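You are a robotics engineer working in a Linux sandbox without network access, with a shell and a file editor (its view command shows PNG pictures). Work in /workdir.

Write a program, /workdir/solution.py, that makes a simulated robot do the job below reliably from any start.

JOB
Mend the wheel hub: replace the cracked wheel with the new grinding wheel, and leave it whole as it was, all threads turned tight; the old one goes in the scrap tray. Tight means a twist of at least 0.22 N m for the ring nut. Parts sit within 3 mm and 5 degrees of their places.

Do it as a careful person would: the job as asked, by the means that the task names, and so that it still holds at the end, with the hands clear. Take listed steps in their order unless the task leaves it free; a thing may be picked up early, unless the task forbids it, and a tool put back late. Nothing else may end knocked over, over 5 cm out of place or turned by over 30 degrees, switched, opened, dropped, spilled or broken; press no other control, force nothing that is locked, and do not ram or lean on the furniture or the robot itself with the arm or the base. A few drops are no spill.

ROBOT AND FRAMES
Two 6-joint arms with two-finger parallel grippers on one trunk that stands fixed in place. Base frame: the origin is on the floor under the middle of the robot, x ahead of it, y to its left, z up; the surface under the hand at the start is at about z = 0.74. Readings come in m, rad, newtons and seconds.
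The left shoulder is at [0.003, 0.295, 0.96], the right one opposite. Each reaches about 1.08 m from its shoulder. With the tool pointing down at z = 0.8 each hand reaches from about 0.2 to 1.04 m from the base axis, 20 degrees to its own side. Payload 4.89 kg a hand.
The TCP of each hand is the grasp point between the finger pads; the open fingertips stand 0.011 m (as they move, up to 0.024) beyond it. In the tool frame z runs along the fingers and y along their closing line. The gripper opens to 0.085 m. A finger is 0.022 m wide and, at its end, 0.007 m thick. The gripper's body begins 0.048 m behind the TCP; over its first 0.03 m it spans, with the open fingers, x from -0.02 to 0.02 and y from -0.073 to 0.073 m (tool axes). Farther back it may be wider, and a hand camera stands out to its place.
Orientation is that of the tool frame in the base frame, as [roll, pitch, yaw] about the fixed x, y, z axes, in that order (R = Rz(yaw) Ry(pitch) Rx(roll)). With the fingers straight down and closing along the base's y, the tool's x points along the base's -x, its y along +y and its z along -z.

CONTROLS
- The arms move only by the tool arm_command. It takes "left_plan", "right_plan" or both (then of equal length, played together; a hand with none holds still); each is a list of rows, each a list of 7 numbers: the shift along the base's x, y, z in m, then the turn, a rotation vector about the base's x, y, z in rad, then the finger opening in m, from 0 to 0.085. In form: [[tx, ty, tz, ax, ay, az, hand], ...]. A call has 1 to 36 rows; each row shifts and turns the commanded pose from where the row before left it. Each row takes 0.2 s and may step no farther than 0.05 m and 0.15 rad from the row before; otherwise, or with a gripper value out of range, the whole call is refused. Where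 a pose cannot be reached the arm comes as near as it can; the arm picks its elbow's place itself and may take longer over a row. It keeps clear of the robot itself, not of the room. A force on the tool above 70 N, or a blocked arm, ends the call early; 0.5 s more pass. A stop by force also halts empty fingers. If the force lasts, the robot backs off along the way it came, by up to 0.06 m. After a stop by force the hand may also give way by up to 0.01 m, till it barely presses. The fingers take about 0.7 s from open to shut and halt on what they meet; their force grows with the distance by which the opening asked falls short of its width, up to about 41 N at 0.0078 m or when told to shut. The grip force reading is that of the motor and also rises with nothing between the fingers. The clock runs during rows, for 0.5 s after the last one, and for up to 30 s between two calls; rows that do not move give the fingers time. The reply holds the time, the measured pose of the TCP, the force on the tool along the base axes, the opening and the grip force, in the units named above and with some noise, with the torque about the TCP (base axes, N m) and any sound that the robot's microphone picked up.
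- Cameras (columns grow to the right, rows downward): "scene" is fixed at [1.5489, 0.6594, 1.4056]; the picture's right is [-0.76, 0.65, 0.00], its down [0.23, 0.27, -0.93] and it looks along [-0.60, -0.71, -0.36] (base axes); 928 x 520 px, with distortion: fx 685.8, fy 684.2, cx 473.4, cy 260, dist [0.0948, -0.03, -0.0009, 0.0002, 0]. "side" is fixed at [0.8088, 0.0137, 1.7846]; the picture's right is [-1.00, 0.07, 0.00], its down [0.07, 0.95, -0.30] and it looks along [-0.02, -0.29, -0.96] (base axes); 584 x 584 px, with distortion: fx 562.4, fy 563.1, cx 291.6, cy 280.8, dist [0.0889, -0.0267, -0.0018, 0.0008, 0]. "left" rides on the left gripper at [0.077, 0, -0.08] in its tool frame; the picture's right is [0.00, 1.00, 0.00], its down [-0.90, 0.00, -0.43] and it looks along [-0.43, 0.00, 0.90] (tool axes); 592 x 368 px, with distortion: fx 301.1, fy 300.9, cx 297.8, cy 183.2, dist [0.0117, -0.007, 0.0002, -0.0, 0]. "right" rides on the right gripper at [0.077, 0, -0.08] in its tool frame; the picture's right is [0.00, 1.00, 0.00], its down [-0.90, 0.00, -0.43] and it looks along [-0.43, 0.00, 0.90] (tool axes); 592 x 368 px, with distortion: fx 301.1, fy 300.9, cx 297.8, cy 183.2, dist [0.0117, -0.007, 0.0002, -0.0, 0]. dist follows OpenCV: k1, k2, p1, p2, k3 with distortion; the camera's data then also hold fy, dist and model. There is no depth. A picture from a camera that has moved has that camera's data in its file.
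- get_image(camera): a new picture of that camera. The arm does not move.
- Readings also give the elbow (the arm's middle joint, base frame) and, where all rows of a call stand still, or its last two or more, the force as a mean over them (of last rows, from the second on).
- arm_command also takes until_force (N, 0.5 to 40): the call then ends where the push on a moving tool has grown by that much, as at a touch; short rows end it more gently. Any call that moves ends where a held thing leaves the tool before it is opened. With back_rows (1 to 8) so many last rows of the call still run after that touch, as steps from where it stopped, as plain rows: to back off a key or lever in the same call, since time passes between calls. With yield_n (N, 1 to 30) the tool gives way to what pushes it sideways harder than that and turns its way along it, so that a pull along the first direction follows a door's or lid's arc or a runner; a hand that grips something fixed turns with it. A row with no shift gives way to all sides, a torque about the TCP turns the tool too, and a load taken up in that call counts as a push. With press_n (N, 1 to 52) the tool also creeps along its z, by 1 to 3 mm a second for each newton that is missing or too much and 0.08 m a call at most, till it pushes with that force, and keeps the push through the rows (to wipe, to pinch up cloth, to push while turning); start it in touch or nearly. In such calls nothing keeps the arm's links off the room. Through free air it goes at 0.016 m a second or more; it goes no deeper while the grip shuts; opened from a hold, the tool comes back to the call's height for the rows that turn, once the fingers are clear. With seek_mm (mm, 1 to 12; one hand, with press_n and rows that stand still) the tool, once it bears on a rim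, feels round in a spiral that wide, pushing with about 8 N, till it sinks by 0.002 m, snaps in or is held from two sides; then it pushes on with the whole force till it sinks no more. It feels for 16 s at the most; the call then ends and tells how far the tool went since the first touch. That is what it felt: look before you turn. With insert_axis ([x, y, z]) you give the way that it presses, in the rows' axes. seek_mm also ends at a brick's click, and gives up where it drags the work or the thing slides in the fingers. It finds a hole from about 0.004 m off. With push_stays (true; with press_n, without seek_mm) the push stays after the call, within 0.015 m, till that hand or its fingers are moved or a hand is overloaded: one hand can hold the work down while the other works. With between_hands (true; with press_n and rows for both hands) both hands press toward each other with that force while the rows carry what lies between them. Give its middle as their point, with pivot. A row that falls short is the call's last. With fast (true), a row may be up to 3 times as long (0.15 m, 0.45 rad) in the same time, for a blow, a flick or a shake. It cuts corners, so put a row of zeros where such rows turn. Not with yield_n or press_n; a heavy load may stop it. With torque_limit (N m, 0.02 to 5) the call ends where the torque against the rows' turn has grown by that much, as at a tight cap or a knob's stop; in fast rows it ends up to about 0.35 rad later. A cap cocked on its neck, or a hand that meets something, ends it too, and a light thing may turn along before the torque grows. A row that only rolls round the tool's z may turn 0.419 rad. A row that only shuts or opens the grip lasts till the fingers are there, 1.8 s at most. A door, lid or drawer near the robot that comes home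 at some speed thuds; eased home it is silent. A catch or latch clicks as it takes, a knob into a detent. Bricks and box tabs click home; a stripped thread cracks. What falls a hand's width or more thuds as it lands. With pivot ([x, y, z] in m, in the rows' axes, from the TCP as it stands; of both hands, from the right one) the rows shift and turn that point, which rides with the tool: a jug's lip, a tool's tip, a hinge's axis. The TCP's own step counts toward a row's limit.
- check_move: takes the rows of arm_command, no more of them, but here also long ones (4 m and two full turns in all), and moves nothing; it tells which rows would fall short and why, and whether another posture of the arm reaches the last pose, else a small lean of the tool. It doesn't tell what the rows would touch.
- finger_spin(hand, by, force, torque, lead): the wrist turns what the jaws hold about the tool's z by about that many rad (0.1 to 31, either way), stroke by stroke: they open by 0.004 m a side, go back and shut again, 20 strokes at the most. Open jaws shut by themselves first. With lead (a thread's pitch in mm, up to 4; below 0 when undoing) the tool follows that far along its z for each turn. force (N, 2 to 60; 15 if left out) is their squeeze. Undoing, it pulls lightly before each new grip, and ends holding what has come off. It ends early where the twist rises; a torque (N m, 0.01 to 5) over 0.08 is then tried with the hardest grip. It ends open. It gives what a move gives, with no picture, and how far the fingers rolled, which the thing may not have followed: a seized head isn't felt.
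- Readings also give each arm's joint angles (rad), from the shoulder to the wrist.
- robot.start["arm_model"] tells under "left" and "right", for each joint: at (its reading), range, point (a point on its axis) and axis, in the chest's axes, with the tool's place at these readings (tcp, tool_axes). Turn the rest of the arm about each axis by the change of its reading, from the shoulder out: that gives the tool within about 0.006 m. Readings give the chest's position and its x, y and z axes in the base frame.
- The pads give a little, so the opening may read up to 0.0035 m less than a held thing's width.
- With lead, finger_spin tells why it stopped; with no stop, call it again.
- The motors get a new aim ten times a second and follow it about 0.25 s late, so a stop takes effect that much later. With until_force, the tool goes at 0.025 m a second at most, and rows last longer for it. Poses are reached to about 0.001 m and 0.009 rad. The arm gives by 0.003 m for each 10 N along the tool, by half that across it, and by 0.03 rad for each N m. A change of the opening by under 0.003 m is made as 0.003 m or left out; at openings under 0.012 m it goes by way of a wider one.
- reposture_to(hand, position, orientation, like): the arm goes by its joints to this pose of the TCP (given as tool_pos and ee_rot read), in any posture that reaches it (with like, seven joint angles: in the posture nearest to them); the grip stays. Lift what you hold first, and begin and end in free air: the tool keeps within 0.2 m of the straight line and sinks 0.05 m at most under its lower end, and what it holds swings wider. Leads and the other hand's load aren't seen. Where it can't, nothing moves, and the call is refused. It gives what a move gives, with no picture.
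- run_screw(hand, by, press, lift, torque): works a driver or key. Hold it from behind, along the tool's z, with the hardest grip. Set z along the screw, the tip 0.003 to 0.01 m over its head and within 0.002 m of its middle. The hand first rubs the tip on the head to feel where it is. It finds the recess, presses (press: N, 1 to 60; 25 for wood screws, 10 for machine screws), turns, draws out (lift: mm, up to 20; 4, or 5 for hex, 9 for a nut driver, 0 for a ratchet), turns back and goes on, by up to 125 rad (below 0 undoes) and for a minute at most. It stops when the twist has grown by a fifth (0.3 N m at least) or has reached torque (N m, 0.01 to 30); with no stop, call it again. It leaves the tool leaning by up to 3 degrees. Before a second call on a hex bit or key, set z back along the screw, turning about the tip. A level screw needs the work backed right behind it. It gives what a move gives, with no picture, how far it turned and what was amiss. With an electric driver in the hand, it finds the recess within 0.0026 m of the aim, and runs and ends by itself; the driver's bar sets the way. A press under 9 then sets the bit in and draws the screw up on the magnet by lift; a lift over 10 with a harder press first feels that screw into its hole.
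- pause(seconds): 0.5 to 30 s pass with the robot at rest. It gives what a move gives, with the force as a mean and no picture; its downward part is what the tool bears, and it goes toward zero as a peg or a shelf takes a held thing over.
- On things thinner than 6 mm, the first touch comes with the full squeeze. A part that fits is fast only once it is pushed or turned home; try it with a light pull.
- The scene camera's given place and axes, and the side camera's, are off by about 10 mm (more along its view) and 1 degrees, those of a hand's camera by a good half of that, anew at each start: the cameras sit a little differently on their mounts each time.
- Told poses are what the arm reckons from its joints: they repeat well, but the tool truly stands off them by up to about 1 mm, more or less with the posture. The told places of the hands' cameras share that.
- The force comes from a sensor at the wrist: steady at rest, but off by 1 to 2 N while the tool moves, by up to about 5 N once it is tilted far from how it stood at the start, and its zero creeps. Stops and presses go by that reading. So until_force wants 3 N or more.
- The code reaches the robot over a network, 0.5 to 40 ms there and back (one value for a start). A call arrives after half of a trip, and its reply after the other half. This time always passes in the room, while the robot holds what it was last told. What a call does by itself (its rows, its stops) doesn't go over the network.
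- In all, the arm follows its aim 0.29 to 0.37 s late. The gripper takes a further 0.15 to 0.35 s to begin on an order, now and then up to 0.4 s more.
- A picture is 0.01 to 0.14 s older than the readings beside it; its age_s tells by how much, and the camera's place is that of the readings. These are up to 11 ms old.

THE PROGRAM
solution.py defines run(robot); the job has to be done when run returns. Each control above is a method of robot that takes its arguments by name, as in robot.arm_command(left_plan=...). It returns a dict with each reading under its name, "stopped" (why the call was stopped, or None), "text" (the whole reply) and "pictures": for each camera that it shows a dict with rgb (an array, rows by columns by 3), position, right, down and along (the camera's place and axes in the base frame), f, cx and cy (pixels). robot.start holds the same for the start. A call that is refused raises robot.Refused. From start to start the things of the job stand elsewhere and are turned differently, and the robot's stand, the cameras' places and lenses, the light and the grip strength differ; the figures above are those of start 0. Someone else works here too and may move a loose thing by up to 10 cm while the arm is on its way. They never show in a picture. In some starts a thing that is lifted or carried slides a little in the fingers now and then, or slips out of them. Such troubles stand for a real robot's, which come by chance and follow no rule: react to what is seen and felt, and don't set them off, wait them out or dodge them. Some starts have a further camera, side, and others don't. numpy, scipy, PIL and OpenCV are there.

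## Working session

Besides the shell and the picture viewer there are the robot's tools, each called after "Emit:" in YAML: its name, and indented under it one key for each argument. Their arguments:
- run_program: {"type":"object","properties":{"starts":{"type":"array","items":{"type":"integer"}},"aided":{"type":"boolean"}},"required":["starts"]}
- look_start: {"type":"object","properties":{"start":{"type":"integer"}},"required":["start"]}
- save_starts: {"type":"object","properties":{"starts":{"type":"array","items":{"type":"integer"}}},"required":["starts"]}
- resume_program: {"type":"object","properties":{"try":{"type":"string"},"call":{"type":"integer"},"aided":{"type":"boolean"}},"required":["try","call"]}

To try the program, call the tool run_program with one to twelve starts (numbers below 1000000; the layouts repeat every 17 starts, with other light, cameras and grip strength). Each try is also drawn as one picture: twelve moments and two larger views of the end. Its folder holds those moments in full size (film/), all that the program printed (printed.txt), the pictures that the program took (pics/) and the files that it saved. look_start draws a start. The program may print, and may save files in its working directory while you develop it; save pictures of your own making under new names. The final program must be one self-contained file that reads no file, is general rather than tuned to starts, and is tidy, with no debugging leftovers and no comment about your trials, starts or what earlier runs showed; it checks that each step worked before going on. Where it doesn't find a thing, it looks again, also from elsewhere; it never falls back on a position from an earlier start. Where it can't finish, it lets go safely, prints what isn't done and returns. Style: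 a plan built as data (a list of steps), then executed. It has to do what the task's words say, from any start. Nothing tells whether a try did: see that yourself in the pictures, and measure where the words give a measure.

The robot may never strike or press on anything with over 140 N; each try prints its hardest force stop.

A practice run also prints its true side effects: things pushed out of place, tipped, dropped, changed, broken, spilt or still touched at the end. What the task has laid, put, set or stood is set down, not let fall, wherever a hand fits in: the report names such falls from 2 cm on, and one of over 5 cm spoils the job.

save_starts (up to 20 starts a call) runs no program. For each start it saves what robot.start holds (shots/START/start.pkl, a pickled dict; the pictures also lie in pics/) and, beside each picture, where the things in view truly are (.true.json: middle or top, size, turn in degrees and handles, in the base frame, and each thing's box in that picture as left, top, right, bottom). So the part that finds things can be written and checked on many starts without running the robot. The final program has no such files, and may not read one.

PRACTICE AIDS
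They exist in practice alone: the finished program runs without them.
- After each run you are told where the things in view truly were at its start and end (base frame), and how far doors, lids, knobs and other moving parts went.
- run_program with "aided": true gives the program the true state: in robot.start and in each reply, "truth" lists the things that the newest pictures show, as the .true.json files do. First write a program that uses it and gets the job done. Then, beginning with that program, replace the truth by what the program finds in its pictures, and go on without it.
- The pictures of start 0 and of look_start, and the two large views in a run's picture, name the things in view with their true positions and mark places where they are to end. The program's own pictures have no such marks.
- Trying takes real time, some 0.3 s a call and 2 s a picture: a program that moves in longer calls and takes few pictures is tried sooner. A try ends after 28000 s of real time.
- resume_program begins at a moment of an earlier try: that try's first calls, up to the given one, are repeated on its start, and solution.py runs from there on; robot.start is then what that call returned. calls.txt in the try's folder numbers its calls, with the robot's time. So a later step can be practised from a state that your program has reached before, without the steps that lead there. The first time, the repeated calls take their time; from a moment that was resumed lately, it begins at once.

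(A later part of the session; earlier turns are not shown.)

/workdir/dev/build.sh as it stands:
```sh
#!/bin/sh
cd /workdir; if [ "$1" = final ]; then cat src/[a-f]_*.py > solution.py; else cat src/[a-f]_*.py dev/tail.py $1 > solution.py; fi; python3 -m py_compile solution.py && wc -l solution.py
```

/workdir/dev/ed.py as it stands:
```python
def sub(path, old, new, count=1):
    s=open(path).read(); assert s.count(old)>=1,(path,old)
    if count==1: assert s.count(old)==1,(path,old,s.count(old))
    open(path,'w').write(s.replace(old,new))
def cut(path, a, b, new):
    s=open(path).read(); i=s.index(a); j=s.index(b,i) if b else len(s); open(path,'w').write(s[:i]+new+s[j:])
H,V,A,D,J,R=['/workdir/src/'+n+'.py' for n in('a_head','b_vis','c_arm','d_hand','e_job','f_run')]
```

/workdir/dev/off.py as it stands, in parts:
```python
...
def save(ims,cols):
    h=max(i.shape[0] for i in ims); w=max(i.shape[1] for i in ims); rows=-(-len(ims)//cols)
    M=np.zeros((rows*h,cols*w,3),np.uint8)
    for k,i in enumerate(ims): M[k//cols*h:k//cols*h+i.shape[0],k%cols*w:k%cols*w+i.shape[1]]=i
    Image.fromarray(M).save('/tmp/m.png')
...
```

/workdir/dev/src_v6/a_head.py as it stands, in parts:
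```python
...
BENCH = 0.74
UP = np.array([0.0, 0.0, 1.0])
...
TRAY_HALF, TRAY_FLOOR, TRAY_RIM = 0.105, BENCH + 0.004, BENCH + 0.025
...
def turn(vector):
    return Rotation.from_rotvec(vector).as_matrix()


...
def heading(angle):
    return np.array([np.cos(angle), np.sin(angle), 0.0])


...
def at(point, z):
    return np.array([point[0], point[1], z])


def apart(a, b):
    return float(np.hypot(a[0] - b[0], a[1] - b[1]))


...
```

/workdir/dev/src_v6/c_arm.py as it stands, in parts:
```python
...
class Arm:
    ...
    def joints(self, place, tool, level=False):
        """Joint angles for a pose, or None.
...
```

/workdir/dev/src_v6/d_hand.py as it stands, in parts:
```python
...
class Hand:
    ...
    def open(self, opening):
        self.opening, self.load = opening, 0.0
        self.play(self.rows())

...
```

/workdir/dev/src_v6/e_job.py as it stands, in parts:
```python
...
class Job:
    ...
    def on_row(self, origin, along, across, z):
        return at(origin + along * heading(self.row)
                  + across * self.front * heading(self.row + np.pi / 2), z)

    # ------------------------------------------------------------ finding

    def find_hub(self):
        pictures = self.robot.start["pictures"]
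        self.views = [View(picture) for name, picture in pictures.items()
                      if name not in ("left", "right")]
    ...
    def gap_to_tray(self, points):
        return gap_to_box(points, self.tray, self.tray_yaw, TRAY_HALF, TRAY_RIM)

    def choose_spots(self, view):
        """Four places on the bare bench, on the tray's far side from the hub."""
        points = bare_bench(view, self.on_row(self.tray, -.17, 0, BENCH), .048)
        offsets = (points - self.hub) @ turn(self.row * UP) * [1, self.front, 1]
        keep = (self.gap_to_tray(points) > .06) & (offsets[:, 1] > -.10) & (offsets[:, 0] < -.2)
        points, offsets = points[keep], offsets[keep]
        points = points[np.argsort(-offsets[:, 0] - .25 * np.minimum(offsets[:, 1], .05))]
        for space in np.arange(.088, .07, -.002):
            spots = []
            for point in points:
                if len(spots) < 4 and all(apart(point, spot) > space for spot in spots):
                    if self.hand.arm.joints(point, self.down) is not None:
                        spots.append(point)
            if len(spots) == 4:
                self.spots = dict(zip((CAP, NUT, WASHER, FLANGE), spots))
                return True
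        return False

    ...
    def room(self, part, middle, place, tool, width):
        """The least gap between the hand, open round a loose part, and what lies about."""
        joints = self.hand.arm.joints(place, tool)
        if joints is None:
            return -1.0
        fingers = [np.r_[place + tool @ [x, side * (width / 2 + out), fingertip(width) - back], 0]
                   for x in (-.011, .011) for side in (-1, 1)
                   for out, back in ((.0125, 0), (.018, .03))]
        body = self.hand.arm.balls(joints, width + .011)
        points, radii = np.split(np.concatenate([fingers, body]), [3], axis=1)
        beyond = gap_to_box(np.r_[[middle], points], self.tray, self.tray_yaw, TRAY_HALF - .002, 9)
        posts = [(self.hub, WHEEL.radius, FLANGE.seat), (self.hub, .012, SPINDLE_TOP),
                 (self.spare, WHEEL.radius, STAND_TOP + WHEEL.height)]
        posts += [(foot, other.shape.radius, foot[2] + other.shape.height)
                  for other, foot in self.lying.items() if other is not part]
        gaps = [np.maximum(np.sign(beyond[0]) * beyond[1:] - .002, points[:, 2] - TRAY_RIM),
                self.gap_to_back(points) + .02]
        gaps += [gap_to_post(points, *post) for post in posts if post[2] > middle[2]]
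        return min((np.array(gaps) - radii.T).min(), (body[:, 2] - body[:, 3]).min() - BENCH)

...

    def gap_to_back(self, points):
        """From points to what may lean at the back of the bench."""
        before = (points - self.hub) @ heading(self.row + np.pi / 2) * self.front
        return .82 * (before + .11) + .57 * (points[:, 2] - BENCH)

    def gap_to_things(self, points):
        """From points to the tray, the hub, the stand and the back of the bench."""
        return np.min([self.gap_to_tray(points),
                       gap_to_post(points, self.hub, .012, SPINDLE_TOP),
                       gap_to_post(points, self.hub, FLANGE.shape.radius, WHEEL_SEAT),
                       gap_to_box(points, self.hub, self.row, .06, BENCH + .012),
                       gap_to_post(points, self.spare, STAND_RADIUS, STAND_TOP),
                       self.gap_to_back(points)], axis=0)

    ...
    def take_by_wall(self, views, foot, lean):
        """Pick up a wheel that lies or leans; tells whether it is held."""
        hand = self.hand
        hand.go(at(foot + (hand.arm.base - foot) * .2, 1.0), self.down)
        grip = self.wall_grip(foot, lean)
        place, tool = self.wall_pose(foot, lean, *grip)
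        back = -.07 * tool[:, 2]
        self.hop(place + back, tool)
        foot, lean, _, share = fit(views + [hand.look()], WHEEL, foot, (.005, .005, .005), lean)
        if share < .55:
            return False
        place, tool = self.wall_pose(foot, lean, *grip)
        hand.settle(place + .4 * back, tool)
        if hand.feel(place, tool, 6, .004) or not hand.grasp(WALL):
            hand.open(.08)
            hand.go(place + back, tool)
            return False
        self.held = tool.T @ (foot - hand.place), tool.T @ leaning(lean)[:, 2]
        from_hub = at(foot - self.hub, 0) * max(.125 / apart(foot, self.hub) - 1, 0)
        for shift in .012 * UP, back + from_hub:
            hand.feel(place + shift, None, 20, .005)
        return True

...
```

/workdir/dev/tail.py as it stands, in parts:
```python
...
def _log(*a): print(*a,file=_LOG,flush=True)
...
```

View /tmp/m.png

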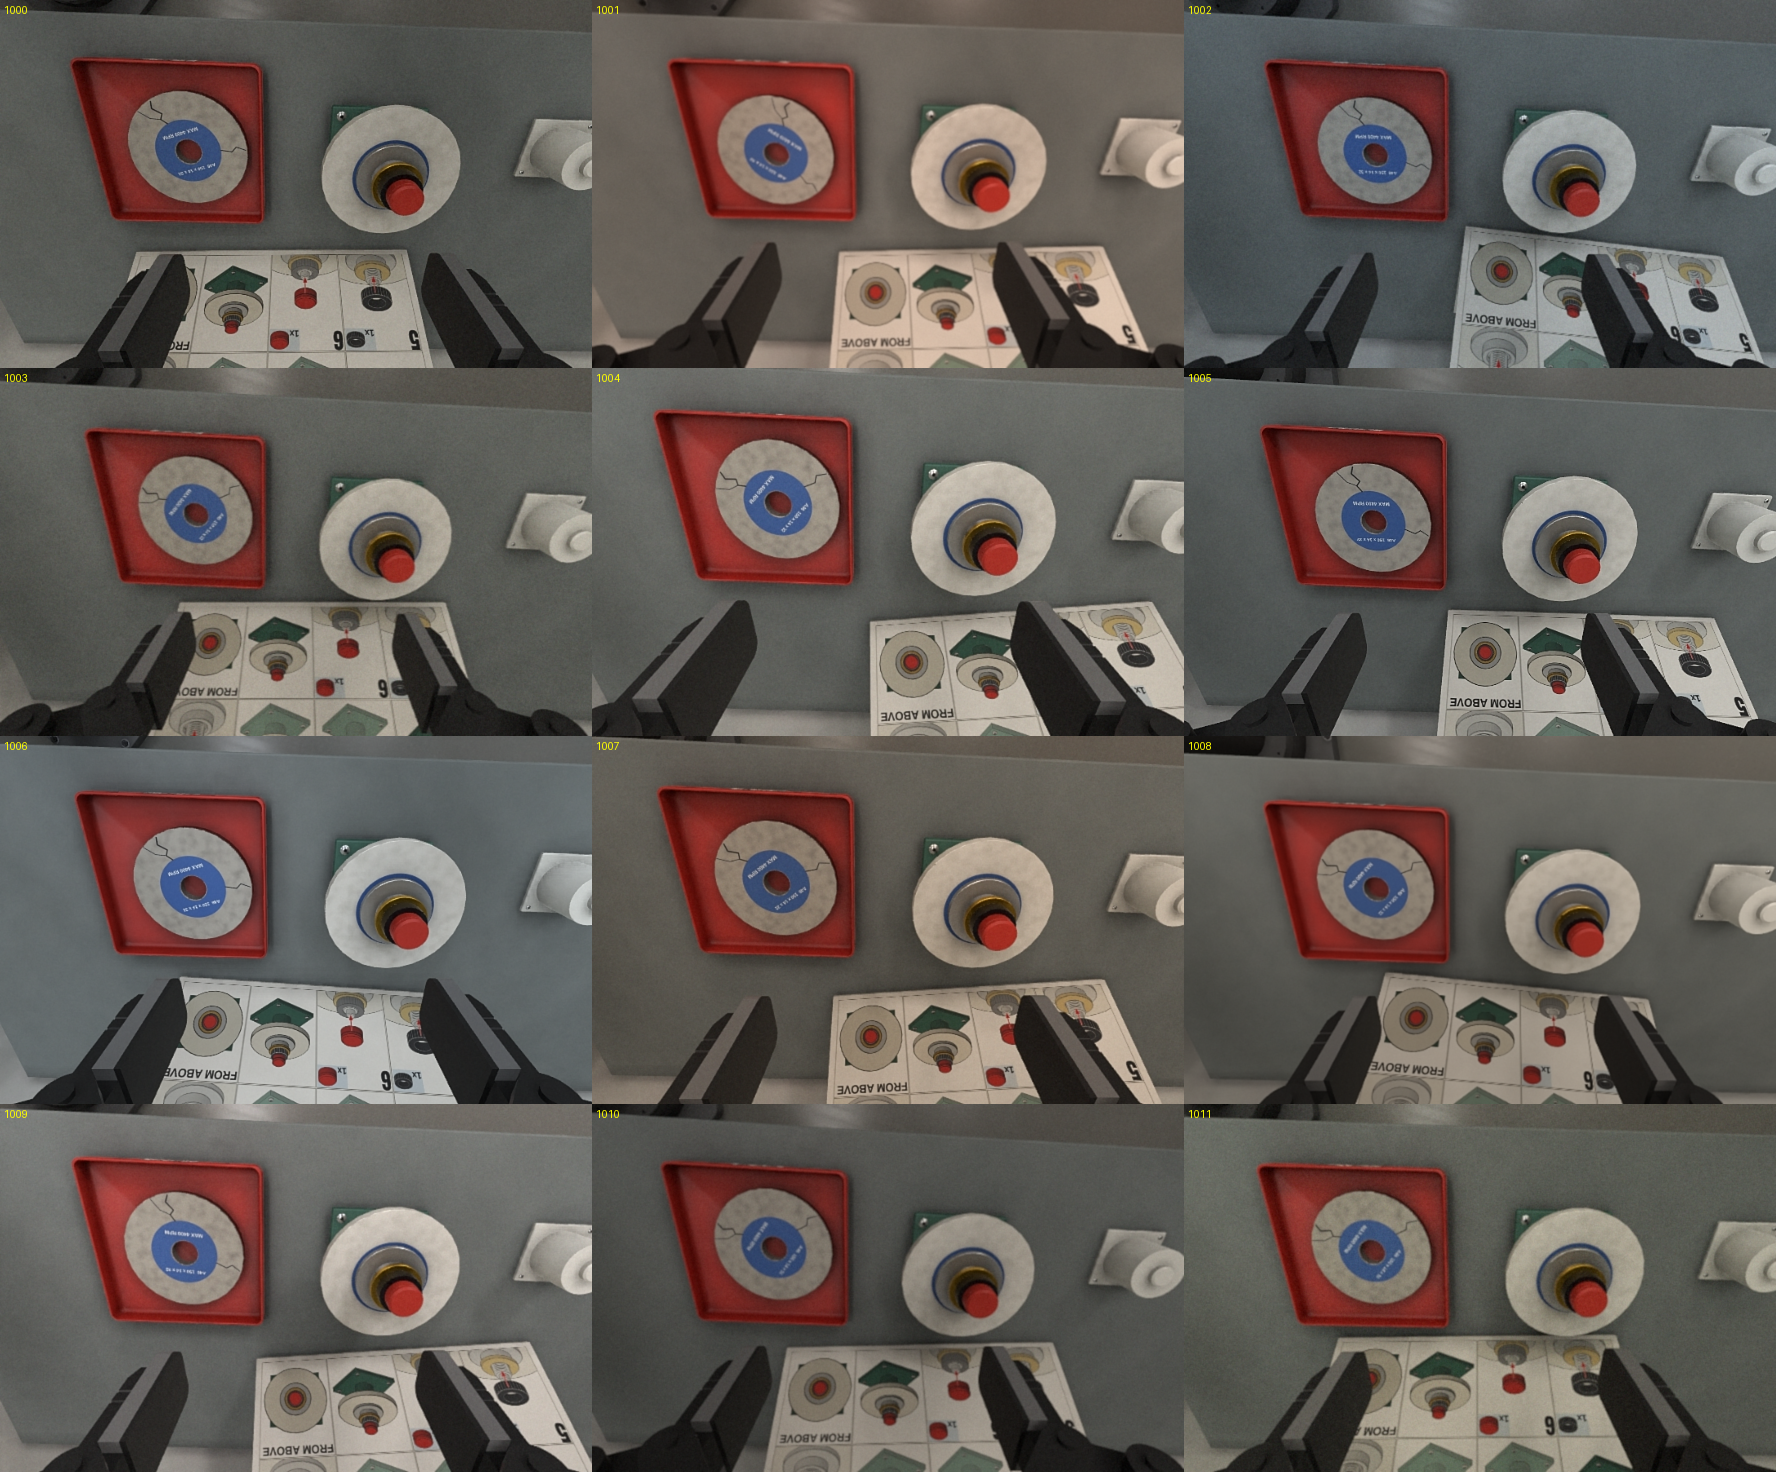

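Emit:
run_program:
  starts: [1012,1013,1014,1015,1016,2017,2018,2019,2020,2021,2022,2023]

```text
start 1012: the program ran to its end; ended at 635 s after 420 calls; force stops 0; side effects: none; picture: runs/050_start1012/film.png
truly, at the start (base frame, m): grinding wheel middle [1.04, -0.23, 0.807], turned -180.0 degrees; outer flange middle [0.8, -0.24, 0.834], turned -180.0 degrees; thrust washer middle [0.8, -0.24, 0.847], turned -180.0 degrees; ring nut middle [0.8, -0.24, 0.857], turned -180.0 degrees; nose cap middle [0.8, -0.24, 0.873], turned -180.0 degrees; cracked wheel middle [0.8, -0.24, 0.817], turned -180.0 degrees; hub tray top [0.55, -0.24, 0.744], turned -180.0 degrees; scrap tray middle [0.55, -0.24, 0.752], turned -180.0 degrees; leaflet middle [0.848, -0.487, 0.873], turned -180.0 degrees
truly, at the end (base frame, m): grinding wheel middle [0.8, -0.24, 0.817], turned 171.0 degrees; outer flange middle [0.8, -0.24, 0.834], turned 180.0 degrees; thrust washer middle [0.8, -0.239, 0.847], turned 180.0 degrees; ring nut middle [0.8, -0.24, 0.857], turned 112.0 degrees; nose cap middle [0.8, -0.24, 0.873], turned 160.0 degrees; cracked wheel middle [0.56, -0.247, 0.751], turned -179.0 degrees; hub tray top [0.55, -0.24, 0.744], turned -180.0 degrees; scrap tray middle [0.55, -0.24, 0.752], turned -180.0 degrees; leaflet middle [0.848, -0.487, 0.873], turned -180.0 degrees
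The nut holds a twist of 0.40 N m.
The new wheel is on, the hub is whole and tight, and the old wheel is in the tray.

start 1013: the program ran to its end; ended at 633 s after 428 calls; force stops 0; side effects: none; picture: runs/050_start1013/film.png
truly, at the start (base frame, m): grinding wheel middle [1.09, -0.18, 0.807], turned -180.0 degrees; outer flange middle [0.85, -0.19, 0.834], turned -180.0 degrees; thrust washer middle [0.85, -0.19, 0.847], turned -180.0 degrees; ring nut middle [0.85, -0.19, 0.857], turned -180.0 degrees; nose cap middle [0.85, -0.19, 0.873], turned -180.0 degrees; cracked wheel middle [0.85, -0.19, 0.817], turned -180.0 degrees; hub tray top [0.6, -0.19, 0.744], turned -180.0 degrees; scrap tray middle [0.6, -0.19, 0.752], turned -180.0 degrees
truly, at the end (base frame, m): grinding wheel middle [0.85, -0.189, 0.817], turned 158.0 degrees; outer flange middle [0.85, -0.19, 0.834], turned 180.0 degrees; thrust washer middle [0.85, -0.19, 0.847], turned 179.0 degrees; ring nut middle [0.85, -0.19, 0.857], turned 107.0 degrees; nose cap middle [0.85, -0.19, 0.873], turned 180.0 degrees; cracked wheel middle [0.608, -0.197, 0.751], turned -178.0 degrees; hub tray top [0.6, -0.19, 0.744], turned -180.0 degrees; scrap tray middle [0.6, -0.19, 0.752], turned -180.0 degrees; leaflet middle [0.829, -0.448, 0.873], turned 178.0 degrees
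The nut holds a twist of 0.42 N m.
The new wheel is on, the hub is whole and tight, and the old wheel is in the tray.

start 1014: the program ran to its end; ended at 642 s after 412 calls; force stops 0; side effects: none; picture: runs/050_start1014/film.png
truly, at the start (base frame, m): grinding wheel middle [1.09, -0.28, 0.807], turned -180.0 degrees; outer flange middle [0.85, -0.29, 0.834], turned -180.0 degrees; thrust washer middle [0.85, -0.29, 0.847], turned -180.0 degrees; ring nut middle [0.85, -0.29, 0.857], turned -180.0 degrees; nose cap middle [0.85, -0.29, 0.873], turned -180.0 degrees; cracked wheel middle [0.85, -0.29, 0.817], turned -180.0 degrees; hub tray top [0.6, -0.29, 0.744], turned -180.0 degrees; scrap tray middle [0.6, -0.29, 0.752], turned -180.0 degrees
truly, at the end (base frame, m): grinding wheel middle [0.85, -0.29, 0.817], turned 169.0 degrees; outer flange middle [0.85, -0.29, 0.834], turned 179.0 degrees; thrust washer middle [0.85, -0.29, 0.847], turned 178.0 degrees; ring nut middle [0.85, -0.29, 0.857], turned 112.0 degrees; nose cap middle [0.85, -0.29, 0.873], turned -180.0 degrees; cracked wheel middle [0.607, -0.297, 0.751], turned 180.0 degrees; hub tray top [0.6, -0.29, 0.744], turned -180.0 degrees; scrap tray middle [0.6, -0.29, 0.752], turned -180.0 degrees; leaflet middle [0.885, -0.55, 0.873], turned -179.0 degrees
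The nut holds a twist of 0.39 N m.
The new wheel is on, the hub is whole and tight, and the old wheel is in the tray.

start 1015: the program ran to its end; ended at 697 s after 464 calls; force stops 0; side effects: none; picture: runs/050_start1015/film.png
truly, at the start (base frame, m): grinding wheel middle [1.04, -0.28, 0.807], turned -180.0 degrees; outer flange middle [0.8, -0.29, 0.834], turned -180.0 degrees; thrust washer middle [0.8, -0.29, 0.847], turned -180.0 degrees; ring nut middle [0.8, -0.29, 0.857], turned 180.0 degrees; nose cap middle [0.8, -0.29, 0.873], turned -180.0 degrees; cracked wheel middle [0.8, -0.29, 0.817], turned 180.0 degrees; hub tray top [0.55, -0.29, 0.744], turned -180.0 degrees; scrap tray middle [0.55, -0.29, 0.752], turned -180.0 degrees
truly, at the end (base frame, m): grinding wheel middle [0.8, -0.29, 0.817], turned 173.0 degrees; outer flange middle [0.8, -0.291, 0.834], turned -153.0 degrees; thrust washer middle [0.8, -0.29, 0.847], turned 180.0 degrees; ring nut middle [0.8, -0.29, 0.857], turned 112.0 degrees; nose cap middle [0.8, -0.29, 0.873], turned 180.0 degrees; cracked wheel middle [0.558, -0.288, 0.751], turned -132.0 degrees; hub tray top [0.549, -0.29, 0.744], turned 180.0 degrees; scrap tray middle [0.549, -0.29, 0.752], turned 180.0 degrees; leaflet middle [0.848, -0.547, 0.873], turned -174.0 degrees
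The nut holds a twist of 0.42 N m.
The new wheel is on, the hub is whole and tight, and the old wheel is in the tray.

start 1016: the program ran to its end; ended at 713 s after 477 calls; force stops 0; side effects: none; picture: runs/050_start1016/film.png
truly, at the start (base frame, m): grinding wheel middle [1.09, -0.28, 0.807], turned -180.0 degrees; outer flange middle [0.85, -0.29, 0.834], turned -180.0 degrees; thrust washer middle [0.85, -0.29, 0.847], turned -180.0 degrees; ring nut middle [0.85, -0.29, 0.857], turned -180.0 degrees; nose cap middle [0.85, -0.29, 0.873], turned -180.0 degrees; cracked wheel middle [0.85, -0.29, 0.817], turned -180.0 degrees; hub tray top [0.6, -0.29, 0.744], turned -180.0 degrees; scrap tray middle [0.6, -0.29, 0.752], turned -180.0 degrees
truly, at the end (base frame, m): grinding wheel middle [0.851, -0.289, 0.817], turned 162.0 degrees; outer flange middle [0.85, -0.29, 0.834], turned 180.0 degrees; thrust washer middle [0.851, -0.29, 0.847], turned 158.0 degrees; ring nut middle [0.85, -0.29, 0.857], turned 112.0 degrees; nose cap middle [0.85, -0.29, 0.873], turned 180.0 degrees; cracked wheel middle [0.616, -0.287, 0.751], turned -130.0 degrees; hub tray top [0.6, -0.29, 0.744], turned -180.0 degrees; scrap tray middle [0.6, -0.29, 0.752], turned -180.0 degrees; leaflet middle [0.945, -0.488, 0.873], turned 178.0 degrees
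The washer slipped out of the fingers; looking for it.
The washer slipped out of the fingers; looking for it.
The nut holds a twist of 0.39 N m.
The new wheel is on, the hub is whole and tight, and the old wheel is in the tray.

start 2017: the program ran to its end; ended at 697 s after 468 calls; force stops 0; side effects: none; picture: runs/050_start2017/film.png
truly, at the start (base frame, m): grinding wheel middle [1.09, -0.28, 0.807], turned -180.0 degrees; outer flange middle [0.85, -0.29, 0.834], turned -180.0 degrees; thrust washer middle [0.85, -0.29, 0.847], turned -180.0 degrees; ring nut middle [0.85, -0.29, 0.857], turned -180.0 degrees; nose cap middle [0.85, -0.29, 0.873], turned -180.0 degrees; cracked wheel middle [0.85, -0.29, 0.817], turned -180.0 degrees; hub tray top [0.6, -0.29, 0.744], turned -180.0 degrees; leaflet middle [0.885, -0.55, 0.873], turned -179.0 degrees; scrap tray middle [0.6, -0.29, 0.752], turned -180.0 degrees
truly, at the end (base frame, m): grinding wheel middle [0.851, -0.29, 0.817], turned 168.0 degrees; outer flange middle [0.851, -0.29, 0.834], turned 147.0 degrees; thrust washer middle [0.85, -0.29, 0.847], turned 177.0 degrees; ring nut middle [0.85, -0.29, 0.857], turned 114.0 degrees; nose cap middle [0.85, -0.29, 0.873], turned 180.0 degrees; cracked wheel middle [0.612, -0.285, 0.751], turned -130.0 degrees; hub tray top [0.6, -0.29, 0.744], turned -180.0 degrees; scrap tray middle [0.6, -0.29, 0.752], turned -180.0 degrees; leaflet middle [0.885, -0.55, 0.873], turned -179.0 degrees
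The nut holds a twist of 0.39 N m.
The new wheel is on, the hub is whole and tight, and the old wheel is in the tray.

start 2018: the program ran to its end; ended at 704 s after 485 calls; force stops 0; side effects: none; picture: runs/050_start2018/film.png
truly, at the start (base frame, m): grinding wheel middle [1.04, -0.28, 0.807], turned -180.0 degrees; outer flange middle [0.8, -0.29, 0.834], turned -180.0 degrees; thrust washer middle [0.8, -0.29, 0.847], turned -180.0 degrees; ring nut middle [0.8, -0.29, 0.857], turned -180.0 degrees; nose cap middle [0.8, -0.29, 0.873], turned -180.0 degrees; cracked wheel middle [0.8, -0.29, 0.817], turned -180.0 degrees; hub tray top [0.55, -0.29, 0.744], turned -180.0 degrees
truly, at the end (base frame, m): grinding wheel middle [0.801, -0.29, 0.817], turned 174.0 degrees; outer flange middle [0.8, -0.29, 0.834], turned 179.0 degrees; thrust washer middle [0.8, -0.29, 0.847], turned 151.0 degrees; ring nut middle [0.8, -0.29, 0.857], turned 113.0 degrees; nose cap middle [0.8, -0.29, 0.873], turned 179.0 degrees; cracked wheel middle [0.558, -0.298, 0.751], turned 178.0 degrees; hub tray top [0.55, -0.29, 0.744], turned -180.0 degrees; scrap tray middle [0.55, -0.29, 0.752], turned -180.0 degrees; leaflet middle [0.848, -0.547, 0.873], turned -174.0 degrees
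The nut holds a twist of 0.40 N m.
The new wheel is on, the hub is whole and tight, and the old wheel is in the tray.

start 2019: the program ran to its end; ended at 668 s after 417 calls; force stops 0; side effects: none; picture: runs/050_start2019/film.png
truly, at the start (base frame, m): grinding wheel middle [1.09, -0.28, 0.807], turned -180.0 degrees; outer flange middle [0.85, -0.29, 0.834], turned -180.0 degrees; thrust washer middle [0.85, -0.29, 0.847], turned -180.0 degrees; ring nut middle [0.85, -0.29, 0.857], turned 180.0 degrees; nose cap middle [0.85, -0.29, 0.873], turned -180.0 degrees; cracked wheel middle [0.85, -0.29, 0.817], turned 180.0 degrees; hub tray top [0.6, -0.29, 0.744], turned -180.0 degrees; scrap tray middle [0.6, -0.29, 0.752], turned -180.0 degrees; leaflet middle [0.945, -0.488, 0.873], turned 178.0 degrees
truly, at the end (base frame, m): grinding wheel middle [0.85, -0.291, 0.817], turned 164.0 degrees; outer flange middle [0.85, -0.291, 0.834], turned 180.0 degrees; thrust washer middle [0.85, -0.29, 0.847], turned -180.0 degrees; ring nut middle [0.85, -0.29, 0.857], turned 112.0 degrees; nose cap middle [0.85, -0.29, 0.873], turned 180.0 degrees; cracked wheel middle [0.606, -0.295, 0.751], turned 179.0 degrees; hub tray top [0.6, -0.29, 0.744], turned -180.0 degrees; scrap tray middle [0.6, -0.29, 0.752], turned -180.0 degrees; leaflet middle [0.945, -0.488, 0.873], turned 178.0 degrees
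The nut holds a twist of 0.39 N m.
The new wheel is on, the hub is whole and tight, and the old wheel is in the tray.

start 2020: the program ran to its end; ended at 547 s after 374 calls; force stops 0; side effects: none; picture: runs/050_start2020/film.png
truly, at the start (base frame, m): grinding wheel middle [0.933, 0.467, 0.807], turned -135.0 degrees; outer flange middle [0.771, 0.29, 0.834], turned -135.0 degrees; thrust washer middle [0.771, 0.29, 0.847], turned -135.0 degrees; ring nut middle [0.771, 0.29, 0.857], turned -135.0 degrees; nose cap middle [0.771, 0.29, 0.873], turned -135.0 degrees; cracked wheel middle [0.771, 0.29, 0.817], turned -135.0 degrees; hub tray top [0.594, 0.113, 0.744], turned -135.0 degrees; scrap tray middle [0.594, 0.113, 0.752], turned -135.0 degrees
truly, at the end (base frame, m): grinding wheel middle [0.771, 0.29, 0.817], turned -146.0 degrees; outer flange middle [0.77, 0.29, 0.834], turned -138.0 degrees; thrust washer middle [0.62, -0.141, 0.743], turned -136.0 degrees; ring nut middle [0.466, -0.008, 0.747], turned -175.0 degrees; nose cap middle [0.404, 0.061, 0.748], turned -148.0 degrees; cracked wheel middle [0.602, 0.116, 0.751], turned -121.0 degrees; hub tray top [0.594, 0.113, 0.744], turned -135.0 degrees; leaflet middle [0.864, 0.011, 0.873], turned -133.0 degrees; scrap tray middle [0.594, 0.113, 0.752], turned -135.0 degrees
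The cap slipped out of the fingers; looking for it.
Couldn't put the washer on: the hand can't get at the washer.
Not done: put the washer on; set the nut on the thread; start the nut; tighten the nut; push the cap on; check the hub and the tray.

start 2021: the program ran to its end; ended at 773 s after 518 calls; force stops 0; side effects: none; picture: runs/050_start2021/film.png
truly, at the start (base frame, m): grinding wheel middle [0.969, 0.431, 0.807], turned -135.0 degrees; outer flange middle [0.806, 0.255, 0.834], turned -135.0 degrees; thrust washer middle [0.806, 0.255, 0.847], turned -135.0 degrees; ring nut middle [0.806, 0.255, 0.857], turned -135.0 degrees; nose cap middle [0.806, 0.255, 0.873], turned -135.0 degrees; cracked wheel middle [0.806, 0.255, 0.817], turned -135.0 degrees; hub tray top [0.629, 0.078, 0.744], turned -135.0 degrees; scrap tray middle [0.629, 0.078, 0.752], turned -135.0 degrees
truly, at the end (base frame, m): grinding wheel middle [0.806, 0.254, 0.817], turned -143.0 degrees; outer flange middle [0.806, 0.254, 0.834], turned -137.0 degrees; thrust washer middle [0.806, 0.254, 0.847], turned -135.0 degrees; ring nut middle [0.806, 0.255, 0.857], turned -177.0 degrees; nose cap middle [0.806, 0.255, 0.873], turned -136.0 degrees; cracked wheel middle [0.643, 0.071, 0.751], turned -169.0 degrees; hub tray top [0.629, 0.078, 0.744], turned -135.0 degrees; scrap tray middle [0.629, 0.078, 0.752], turned -135.0 degrees; leaflet middle [1.02, 0.099, 0.873], turned -132.0 degrees
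The nut slipped out of the fingers; looking for it.
The nut slipped out of the fingers; looking for it.
The nut holds a twist of 0.39 N m.
The new wheel is on, the hub is whole and tight, and the old wheel is in the tray.

start 2022: the program ran to its end; ended at 689 s after 478 calls; force stops 0; side effects: none; picture: runs/050_start2022/film.png
truly, at the start (base frame, m): grinding wheel middle [1.04, -0.28, 0.807], turned -180.0 degrees; outer flange middle [0.8, -0.29, 0.834], turned -180.0 degrees; thrust washer middle [0.8, -0.29, 0.847], turned -180.0 degrees; ring nut middle [0.8, -0.29, 0.857], turned -180.0 degrees; nose cap middle [0.8, -0.29, 0.873], turned -180.0 degrees; cracked wheel middle [0.8, -0.29, 0.817], turned -180.0 degrees; hub tray top [0.55, -0.29, 0.744], turned -180.0 degrees; scrap tray middle [0.55, -0.29, 0.752], turned -180.0 degrees
truly, at the end (base frame, m): grinding wheel middle [0.8, -0.29, 0.817], turned 173.0 degrees; outer flange middle [0.8, -0.29, 0.834], turned 179.0 degrees; thrust washer middle [0.8, -0.29, 0.847], turned -151.0 degrees; ring nut middle [0.8, -0.29, 0.857], turned 112.0 degrees; nose cap middle [0.8, -0.29, 0.873], turned 180.0 degrees; cracked wheel middle [0.561, -0.287, 0.751], turned -129.0 degrees; hub tray top [0.55, -0.29, 0.744], turned -180.0 degrees; scrap tray middle [0.55, -0.29, 0.752], turned -180.0 degrees; leaflet middle [0.882, -0.529, 0.873], turned 175.0 degrees
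The nut holds a twist of 0.41 N m.
The new wheel is on, the hub is whole and tight, and the old wheel is in the tray.

start 2023: the program ran to its end; ended at 768 s after 528 calls; force stops 0; side effects: none; picture: runs/050_start2023/film.png
truly, at the start (base frame, m): grinding wheel middle [1.09, -0.28, 0.807], turned -180.0 degrees; outer flange middle [0.85, -0.29, 0.834], turned -180.0 degrees; thrust washer middle [0.85, -0.29, 0.847], turned -180.0 degrees; ring nut middle [0.85, -0.29, 0.857], turned 180.0 degrees; nose cap middle [0.85, -0.29, 0.873], turned -180.0 degrees; cracked wheel middle [0.85, -0.29, 0.817], turned 180.0 degrees; hub tray top [0.6, -0.29, 0.744], turned -180.0 degrees; leaflet middle [0.784, -0.525, 0.873], turned -177.0 degrees; scrap tray middle [0.6, -0.29, 0.752], turned -180.0 degrees
truly, at the end (base frame, m): grinding wheel middle [0.849, -0.29, 0.817], turned 165.0 degrees; outer flange middle [0.85, -0.29, 0.834], turned 178.0 degrees; thrust washer middle [0.851, -0.289, 0.847], turned -172.0 degrees; ring nut middle [0.85, -0.29, 0.857], turned 113.0 degrees; nose cap middle [0.85, -0.29, 0.873], turned 179.0 degrees; cracked wheel middle [0.608, -0.297, 0.751], turned 180.0 degrees; hub tray top [0.6, -0.29, 0.744], turned 180.0 degrees; scrap tray middle [0.6, -0.29, 0.752], turned 180.0 degrees; leaflet middle [0.784, -0.525, 0.873], turned -177.0 degrees
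The washer slipped out of the fingers; looking for it.
The washer slipped out of the fingers; looking for it.
The nut holds a twist of 0.40 N m.
The new wheel is on, the hub is whole and tight, and the old wheel is in the tray.
```

```bash
cd /workdir; rm -f /tmp/m.png; python3 - <<'EOF'
import glob
from PIL import Image, ImageDraw
ps=sorted(glob.glob('runs/050_start2020/pics/*_left.png'))
print([p.split('/')[-1][:3] for p in ps])
sel=ps[-9:]
M=Image.new('RGB',(592*3,368*3))
for i,p in enumerate(sel):
    im=Image.open(p).convert('RGB'); ImageDraw.Draw(im).text((4,4),p.split('/')[-1],fill=(255,255,0))
    M.paste(im,(592*(i%3),368*(i//3)))
M.save('/tmp/m.png')
EOF
tail -32 runs/050_start2020/calls.txt | tr '\n' ';'
```

```text
['000', '008', '013', '017', '022', '027', '031', '058', '063', '067', '207', '240', '254', '259', '262', '279', '315', '332', '347', '369', '374', '385', '389', '399', '404', '408']
343 512.6 s check_move;344 512.6 s check_move;345 516.5 s arm_command;346 516.5 s get_image;347 517.8 s check_move;348 517.8 s check_move;349 521.3 s arm_command;350 521.3 s get_image;351 522.5 s check_move;352 522.5 s check_move;353 522.5 s check_move;354 522.6 s check_move;355 522.6 s check_move;356 522.6 s check_move;357 522.6 s check_move;358 522.7 s check_move;359 528.9 s arm_command;360 529.0 s get_image;361 530.0 s check_move;362 530.0 s check_move;363 535.9 s arm_command;364 535.9 s get_image;365 536.0 s check_move;366 536.0 s check_move;367 539.5 s arm_command;368 539.5 s get_image;369 541.7 s arm_command;370 542.9 s arm_command;371 542.9 s check_move;372 545.1 s arm_command;373 545.2 s check_move;374 546.8 s arm_command;
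```

View /tmp/m.png

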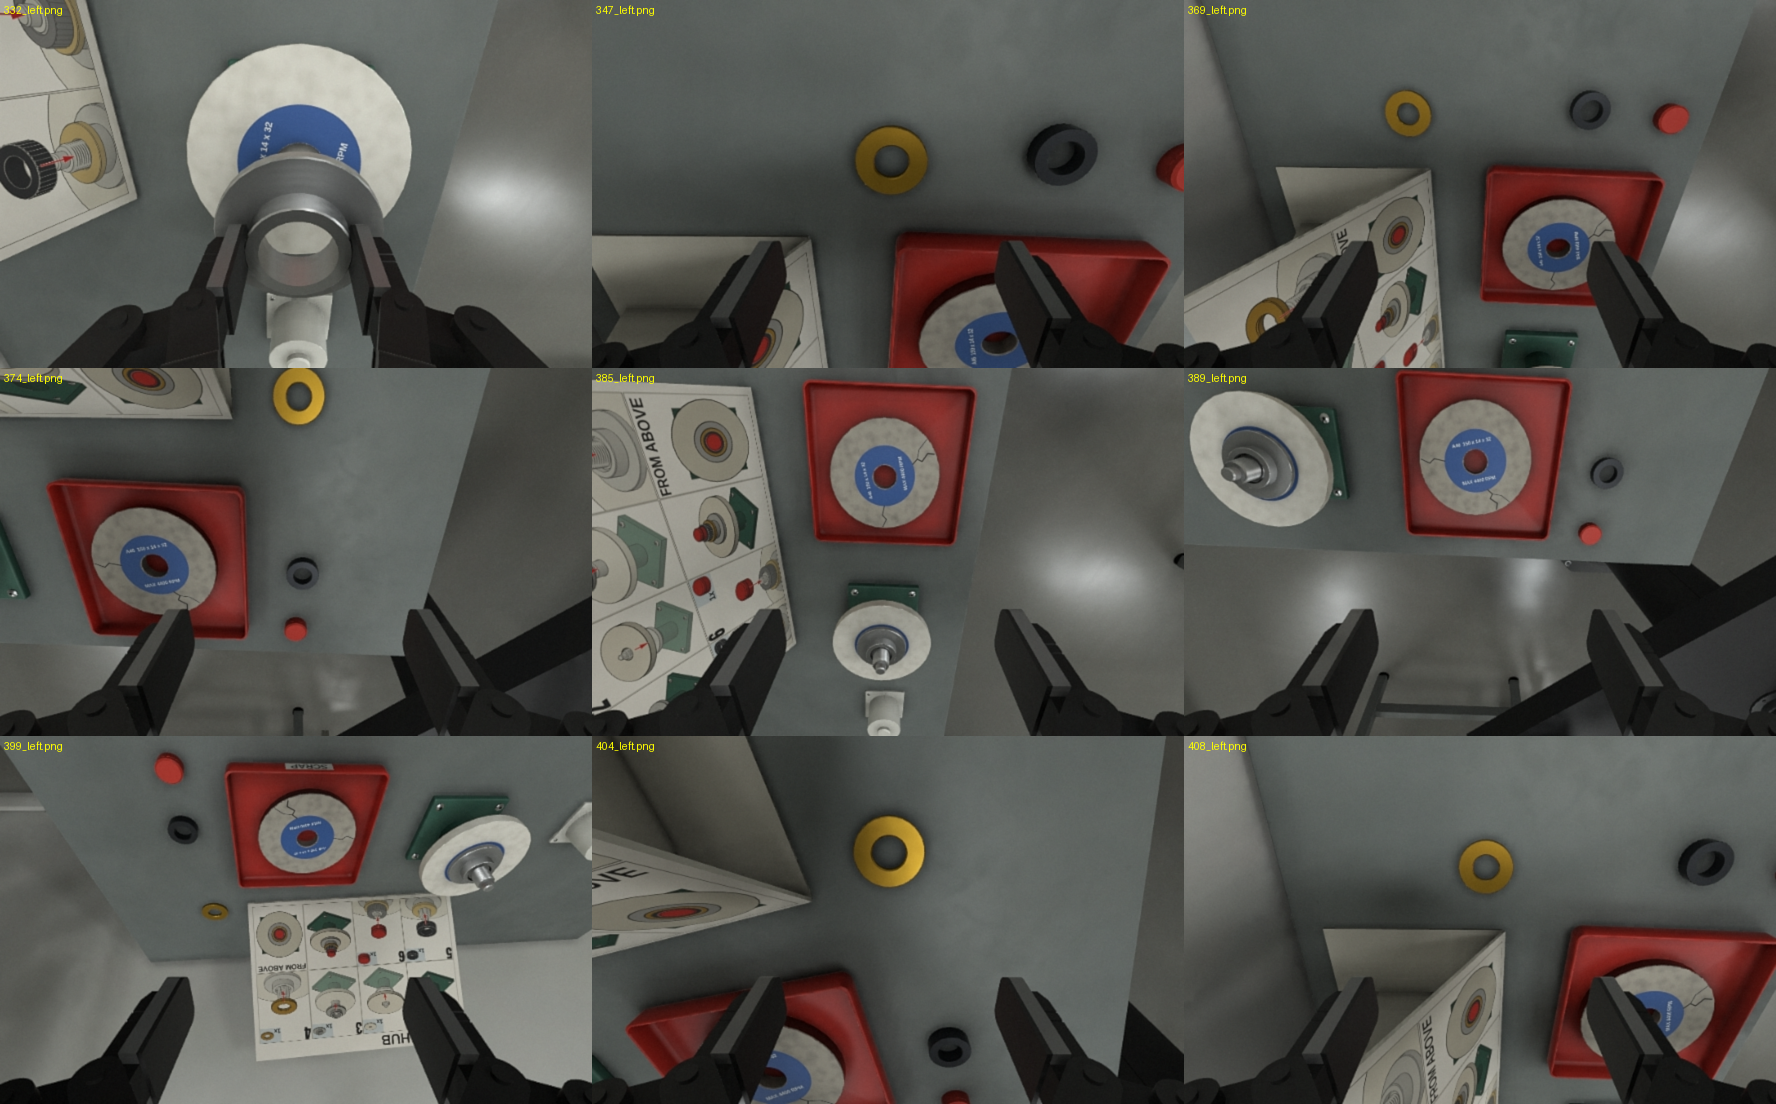

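```bash
cd /workdir; cat > /tmp/p.py <<'EOF'
import sys; sys.path.insert(0,'dev')
from ed import *
cut(J,'''    def gap_to_back(self, points):''','''    def gap_to_things''','''    def gap_to_back(self, points):
        """From points to what may lean behind the hub and the tray, or to the wall beside that."""
        along, before, _ = self.from_hub(points).T
        slope = .82 * (before + .11) + .57 * (points[:, 2] - BENCH)
        return np.clip(-along - .385, slope, slope + .15)

''')
sub(J,'''                  + across * self.front * heading(self.row + np.pi / 2), z)

''','''                  + across * self.front * heading(self.row + np.pi / 2), z)

    def from_hub(self, points):
        """How far points lie from the hub along the row, before it and above it."""
        return (points - self.hub) @ turn(self.row * UP) * [1, self.front, 1]

''')
sub(J,'''        offsets = (points - self.hub) @ turn(self.row * UP) * [1, self.front, 1]
''','''        offsets = self.from_hub(points)
''')
sub(J,'''        from_hub = at(foot - self.hub, 0) * max(.125 / apart(foot, self.hub) - 1, 0)
        for shift in .012 * UP, back + from_hub:''','''        away = at(foot - self.hub, 0) * max(.125 / apart(foot, self.hub) - 1, 0)
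        for shift in .012 * UP, back + away:''')
sub(J,'''        gaps = [np.maximum(np.sign(beyond[0]) * beyond[1:] - .002, points[:, 2] - TRAY_RIM),
                self.gap_to_back(points) + .02]
''','''        behind = self.gap_to_back(np.r_[[middle], points])
        gaps = [np.maximum(np.sign(beyond[0]) * beyond[1:] - .002, points[:, 2] - TRAY_RIM),
                behind[1:] + max(.02, part.shape.radius - behind[0])]
''')
EOF
python3 /tmp/p.py; awk 'length>100' src/*.py; cat dev/x_back.py
```

```text
# ---- fault injection: drop each small part near a rim of the tray
import random
_rng=random.Random(); _done=set(); _carry=Job.carry
def carry(self,part,place,z):
    key=(part.name,apart(place,self.hub)<.01)
    if key not in _done and _WHEN(key):
        _done.add(key); hand=self.hand
        a,b=at(hand.place,0),at(place,0)
        line=np.r_[np.linspace(a,at(self.tray,0),100),np.linspace(at(self.tray,0),b,100)]; g=gap_to_box(line+BENCH*UP,self.tray,self.tray_yaw,TRAY_HALF,5)
        ok=np.flatnonzero(abs(g)<part.shape.radius)
        if _rng.random()<.15: ok=np.arange(10,150)
        if key[1] and _rng.random()<.4: ok=np.arange(20,195)
        k=_rng.choice(list(ok))
        lift=grip_height(part)
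        pts=np.r_[line[:k:9],line[k:k+1]]
        ow=FLANGE.seat+.024
        hs=np.interp([apart(p,self.hub) for p in pts],[.06,.09,.125,.17],[OVER_SPINDLE,ow,ow,OVER_TRAY])
        way=[at(p,h+lift) for p,h in zip(pts,hs)]
        hand.travel((way[0],None),*[(p,self.down) for p in way])
        hand.open(part.width+.006); hand.play(hand.rows(count=3))
        _log('INJECT',part.name,hand.place)
        hand.opening=0; hand.play(hand.rows(.02*UP,count=2)); hand.load=part.width; hand.check_load()
    return _carry(self,part,place,z)
Job.carry=carry
_pose=resting_pose
def resting_pose(*a):
    r=_pose(*a); _log('  POSE',r and (r[0],np.degrees(np.arccos(r[1][2])).round())); return r
def _soft(name,step):
    def g(job,*a):
        try: step(job,*a)
        except Trouble as e:
            print('FAILED',name,e); job.let_go()
    return g
_WHEN=lambda key: key[1] or key[0]=='nut'

_gp=Job.grip_pose
def grip_pose(self,part,middle,axis,width,barred):
    p,t=_gp(self,part,middle,axis,width,barred); _log('  GRIP lean',np.degrees(np.arccos(np.clip(-t[2,2],-1,1))).round(),'skew',np.degrees(np.arccos(np.clip(-t[:,2]@axis,-1,1))).round(),'room',round(self.room(part,middle,p,t,width),4)); return p,t
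Job.grip_pose=grip_pose
```

```bash
cd /workdir; cat > dev/x_move.py <<'EOF'

# ---- fault injection: leave each small part up to 10 cm off its spot, mostly toward the back
import random
_rng=random.Random(); _true={}; _aside=Job.set_aside
def set_aside(self,part):
    if part in _true: return _aside(self,part)
    spot=self.spots[part]; best=None
    for _ in range(400):
        p=spot+_rng.uniform(.05,.1)*heading(_rng.uniform(0,6.283)); a,c,_z=self.from_hub(p[None])[0]
        others=[s for q,s in self.spots.items() if q is not part]+list(_true.values())
        if a<-.53 or c>.1 or (a>-.41 and c<-.09) or self.gap_to_tray(p[None])[0]<part.shape.radius+.012 or any(apart(p,s)<.075 for s in others) or self.hand.arm.joints(p,self.down) is None: continue
        if best is None or c<best[0]: best=(c,p,a)
        if _rng.random()<.15: break
    if best is None: _true[part]=spot; return _aside(self,part)
    _log('INJECT',part.name,'along',round(best[2],3),'across',round(best[0],3)); _true[part]=best[1]
    self.spots[part]=best[1]
    try: _aside(self,part)
    finally: self.spots[part]=spot
    self.lying[part]=spot
Job.set_aside=set_aside
_gp=Job.grip_pose
def grip_pose(self,part,middle,axis,width,barred):
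    p,t=_gp(self,part,middle,axis,width,barred); _log('  INJECT-GRIP',part.name,'lean',np.degrees(np.arccos(np.clip(-t[2,2],-1,1))).round(),'room',round(self.room(part,middle,p,t,width),4)); return p,t
Job.grip_pose=grip_pose
PLAN=PLAN[:7]+PLAN[9:15]
EOF
dev/build.sh dev/x_move.py
```

```text
1999 solution.py
```

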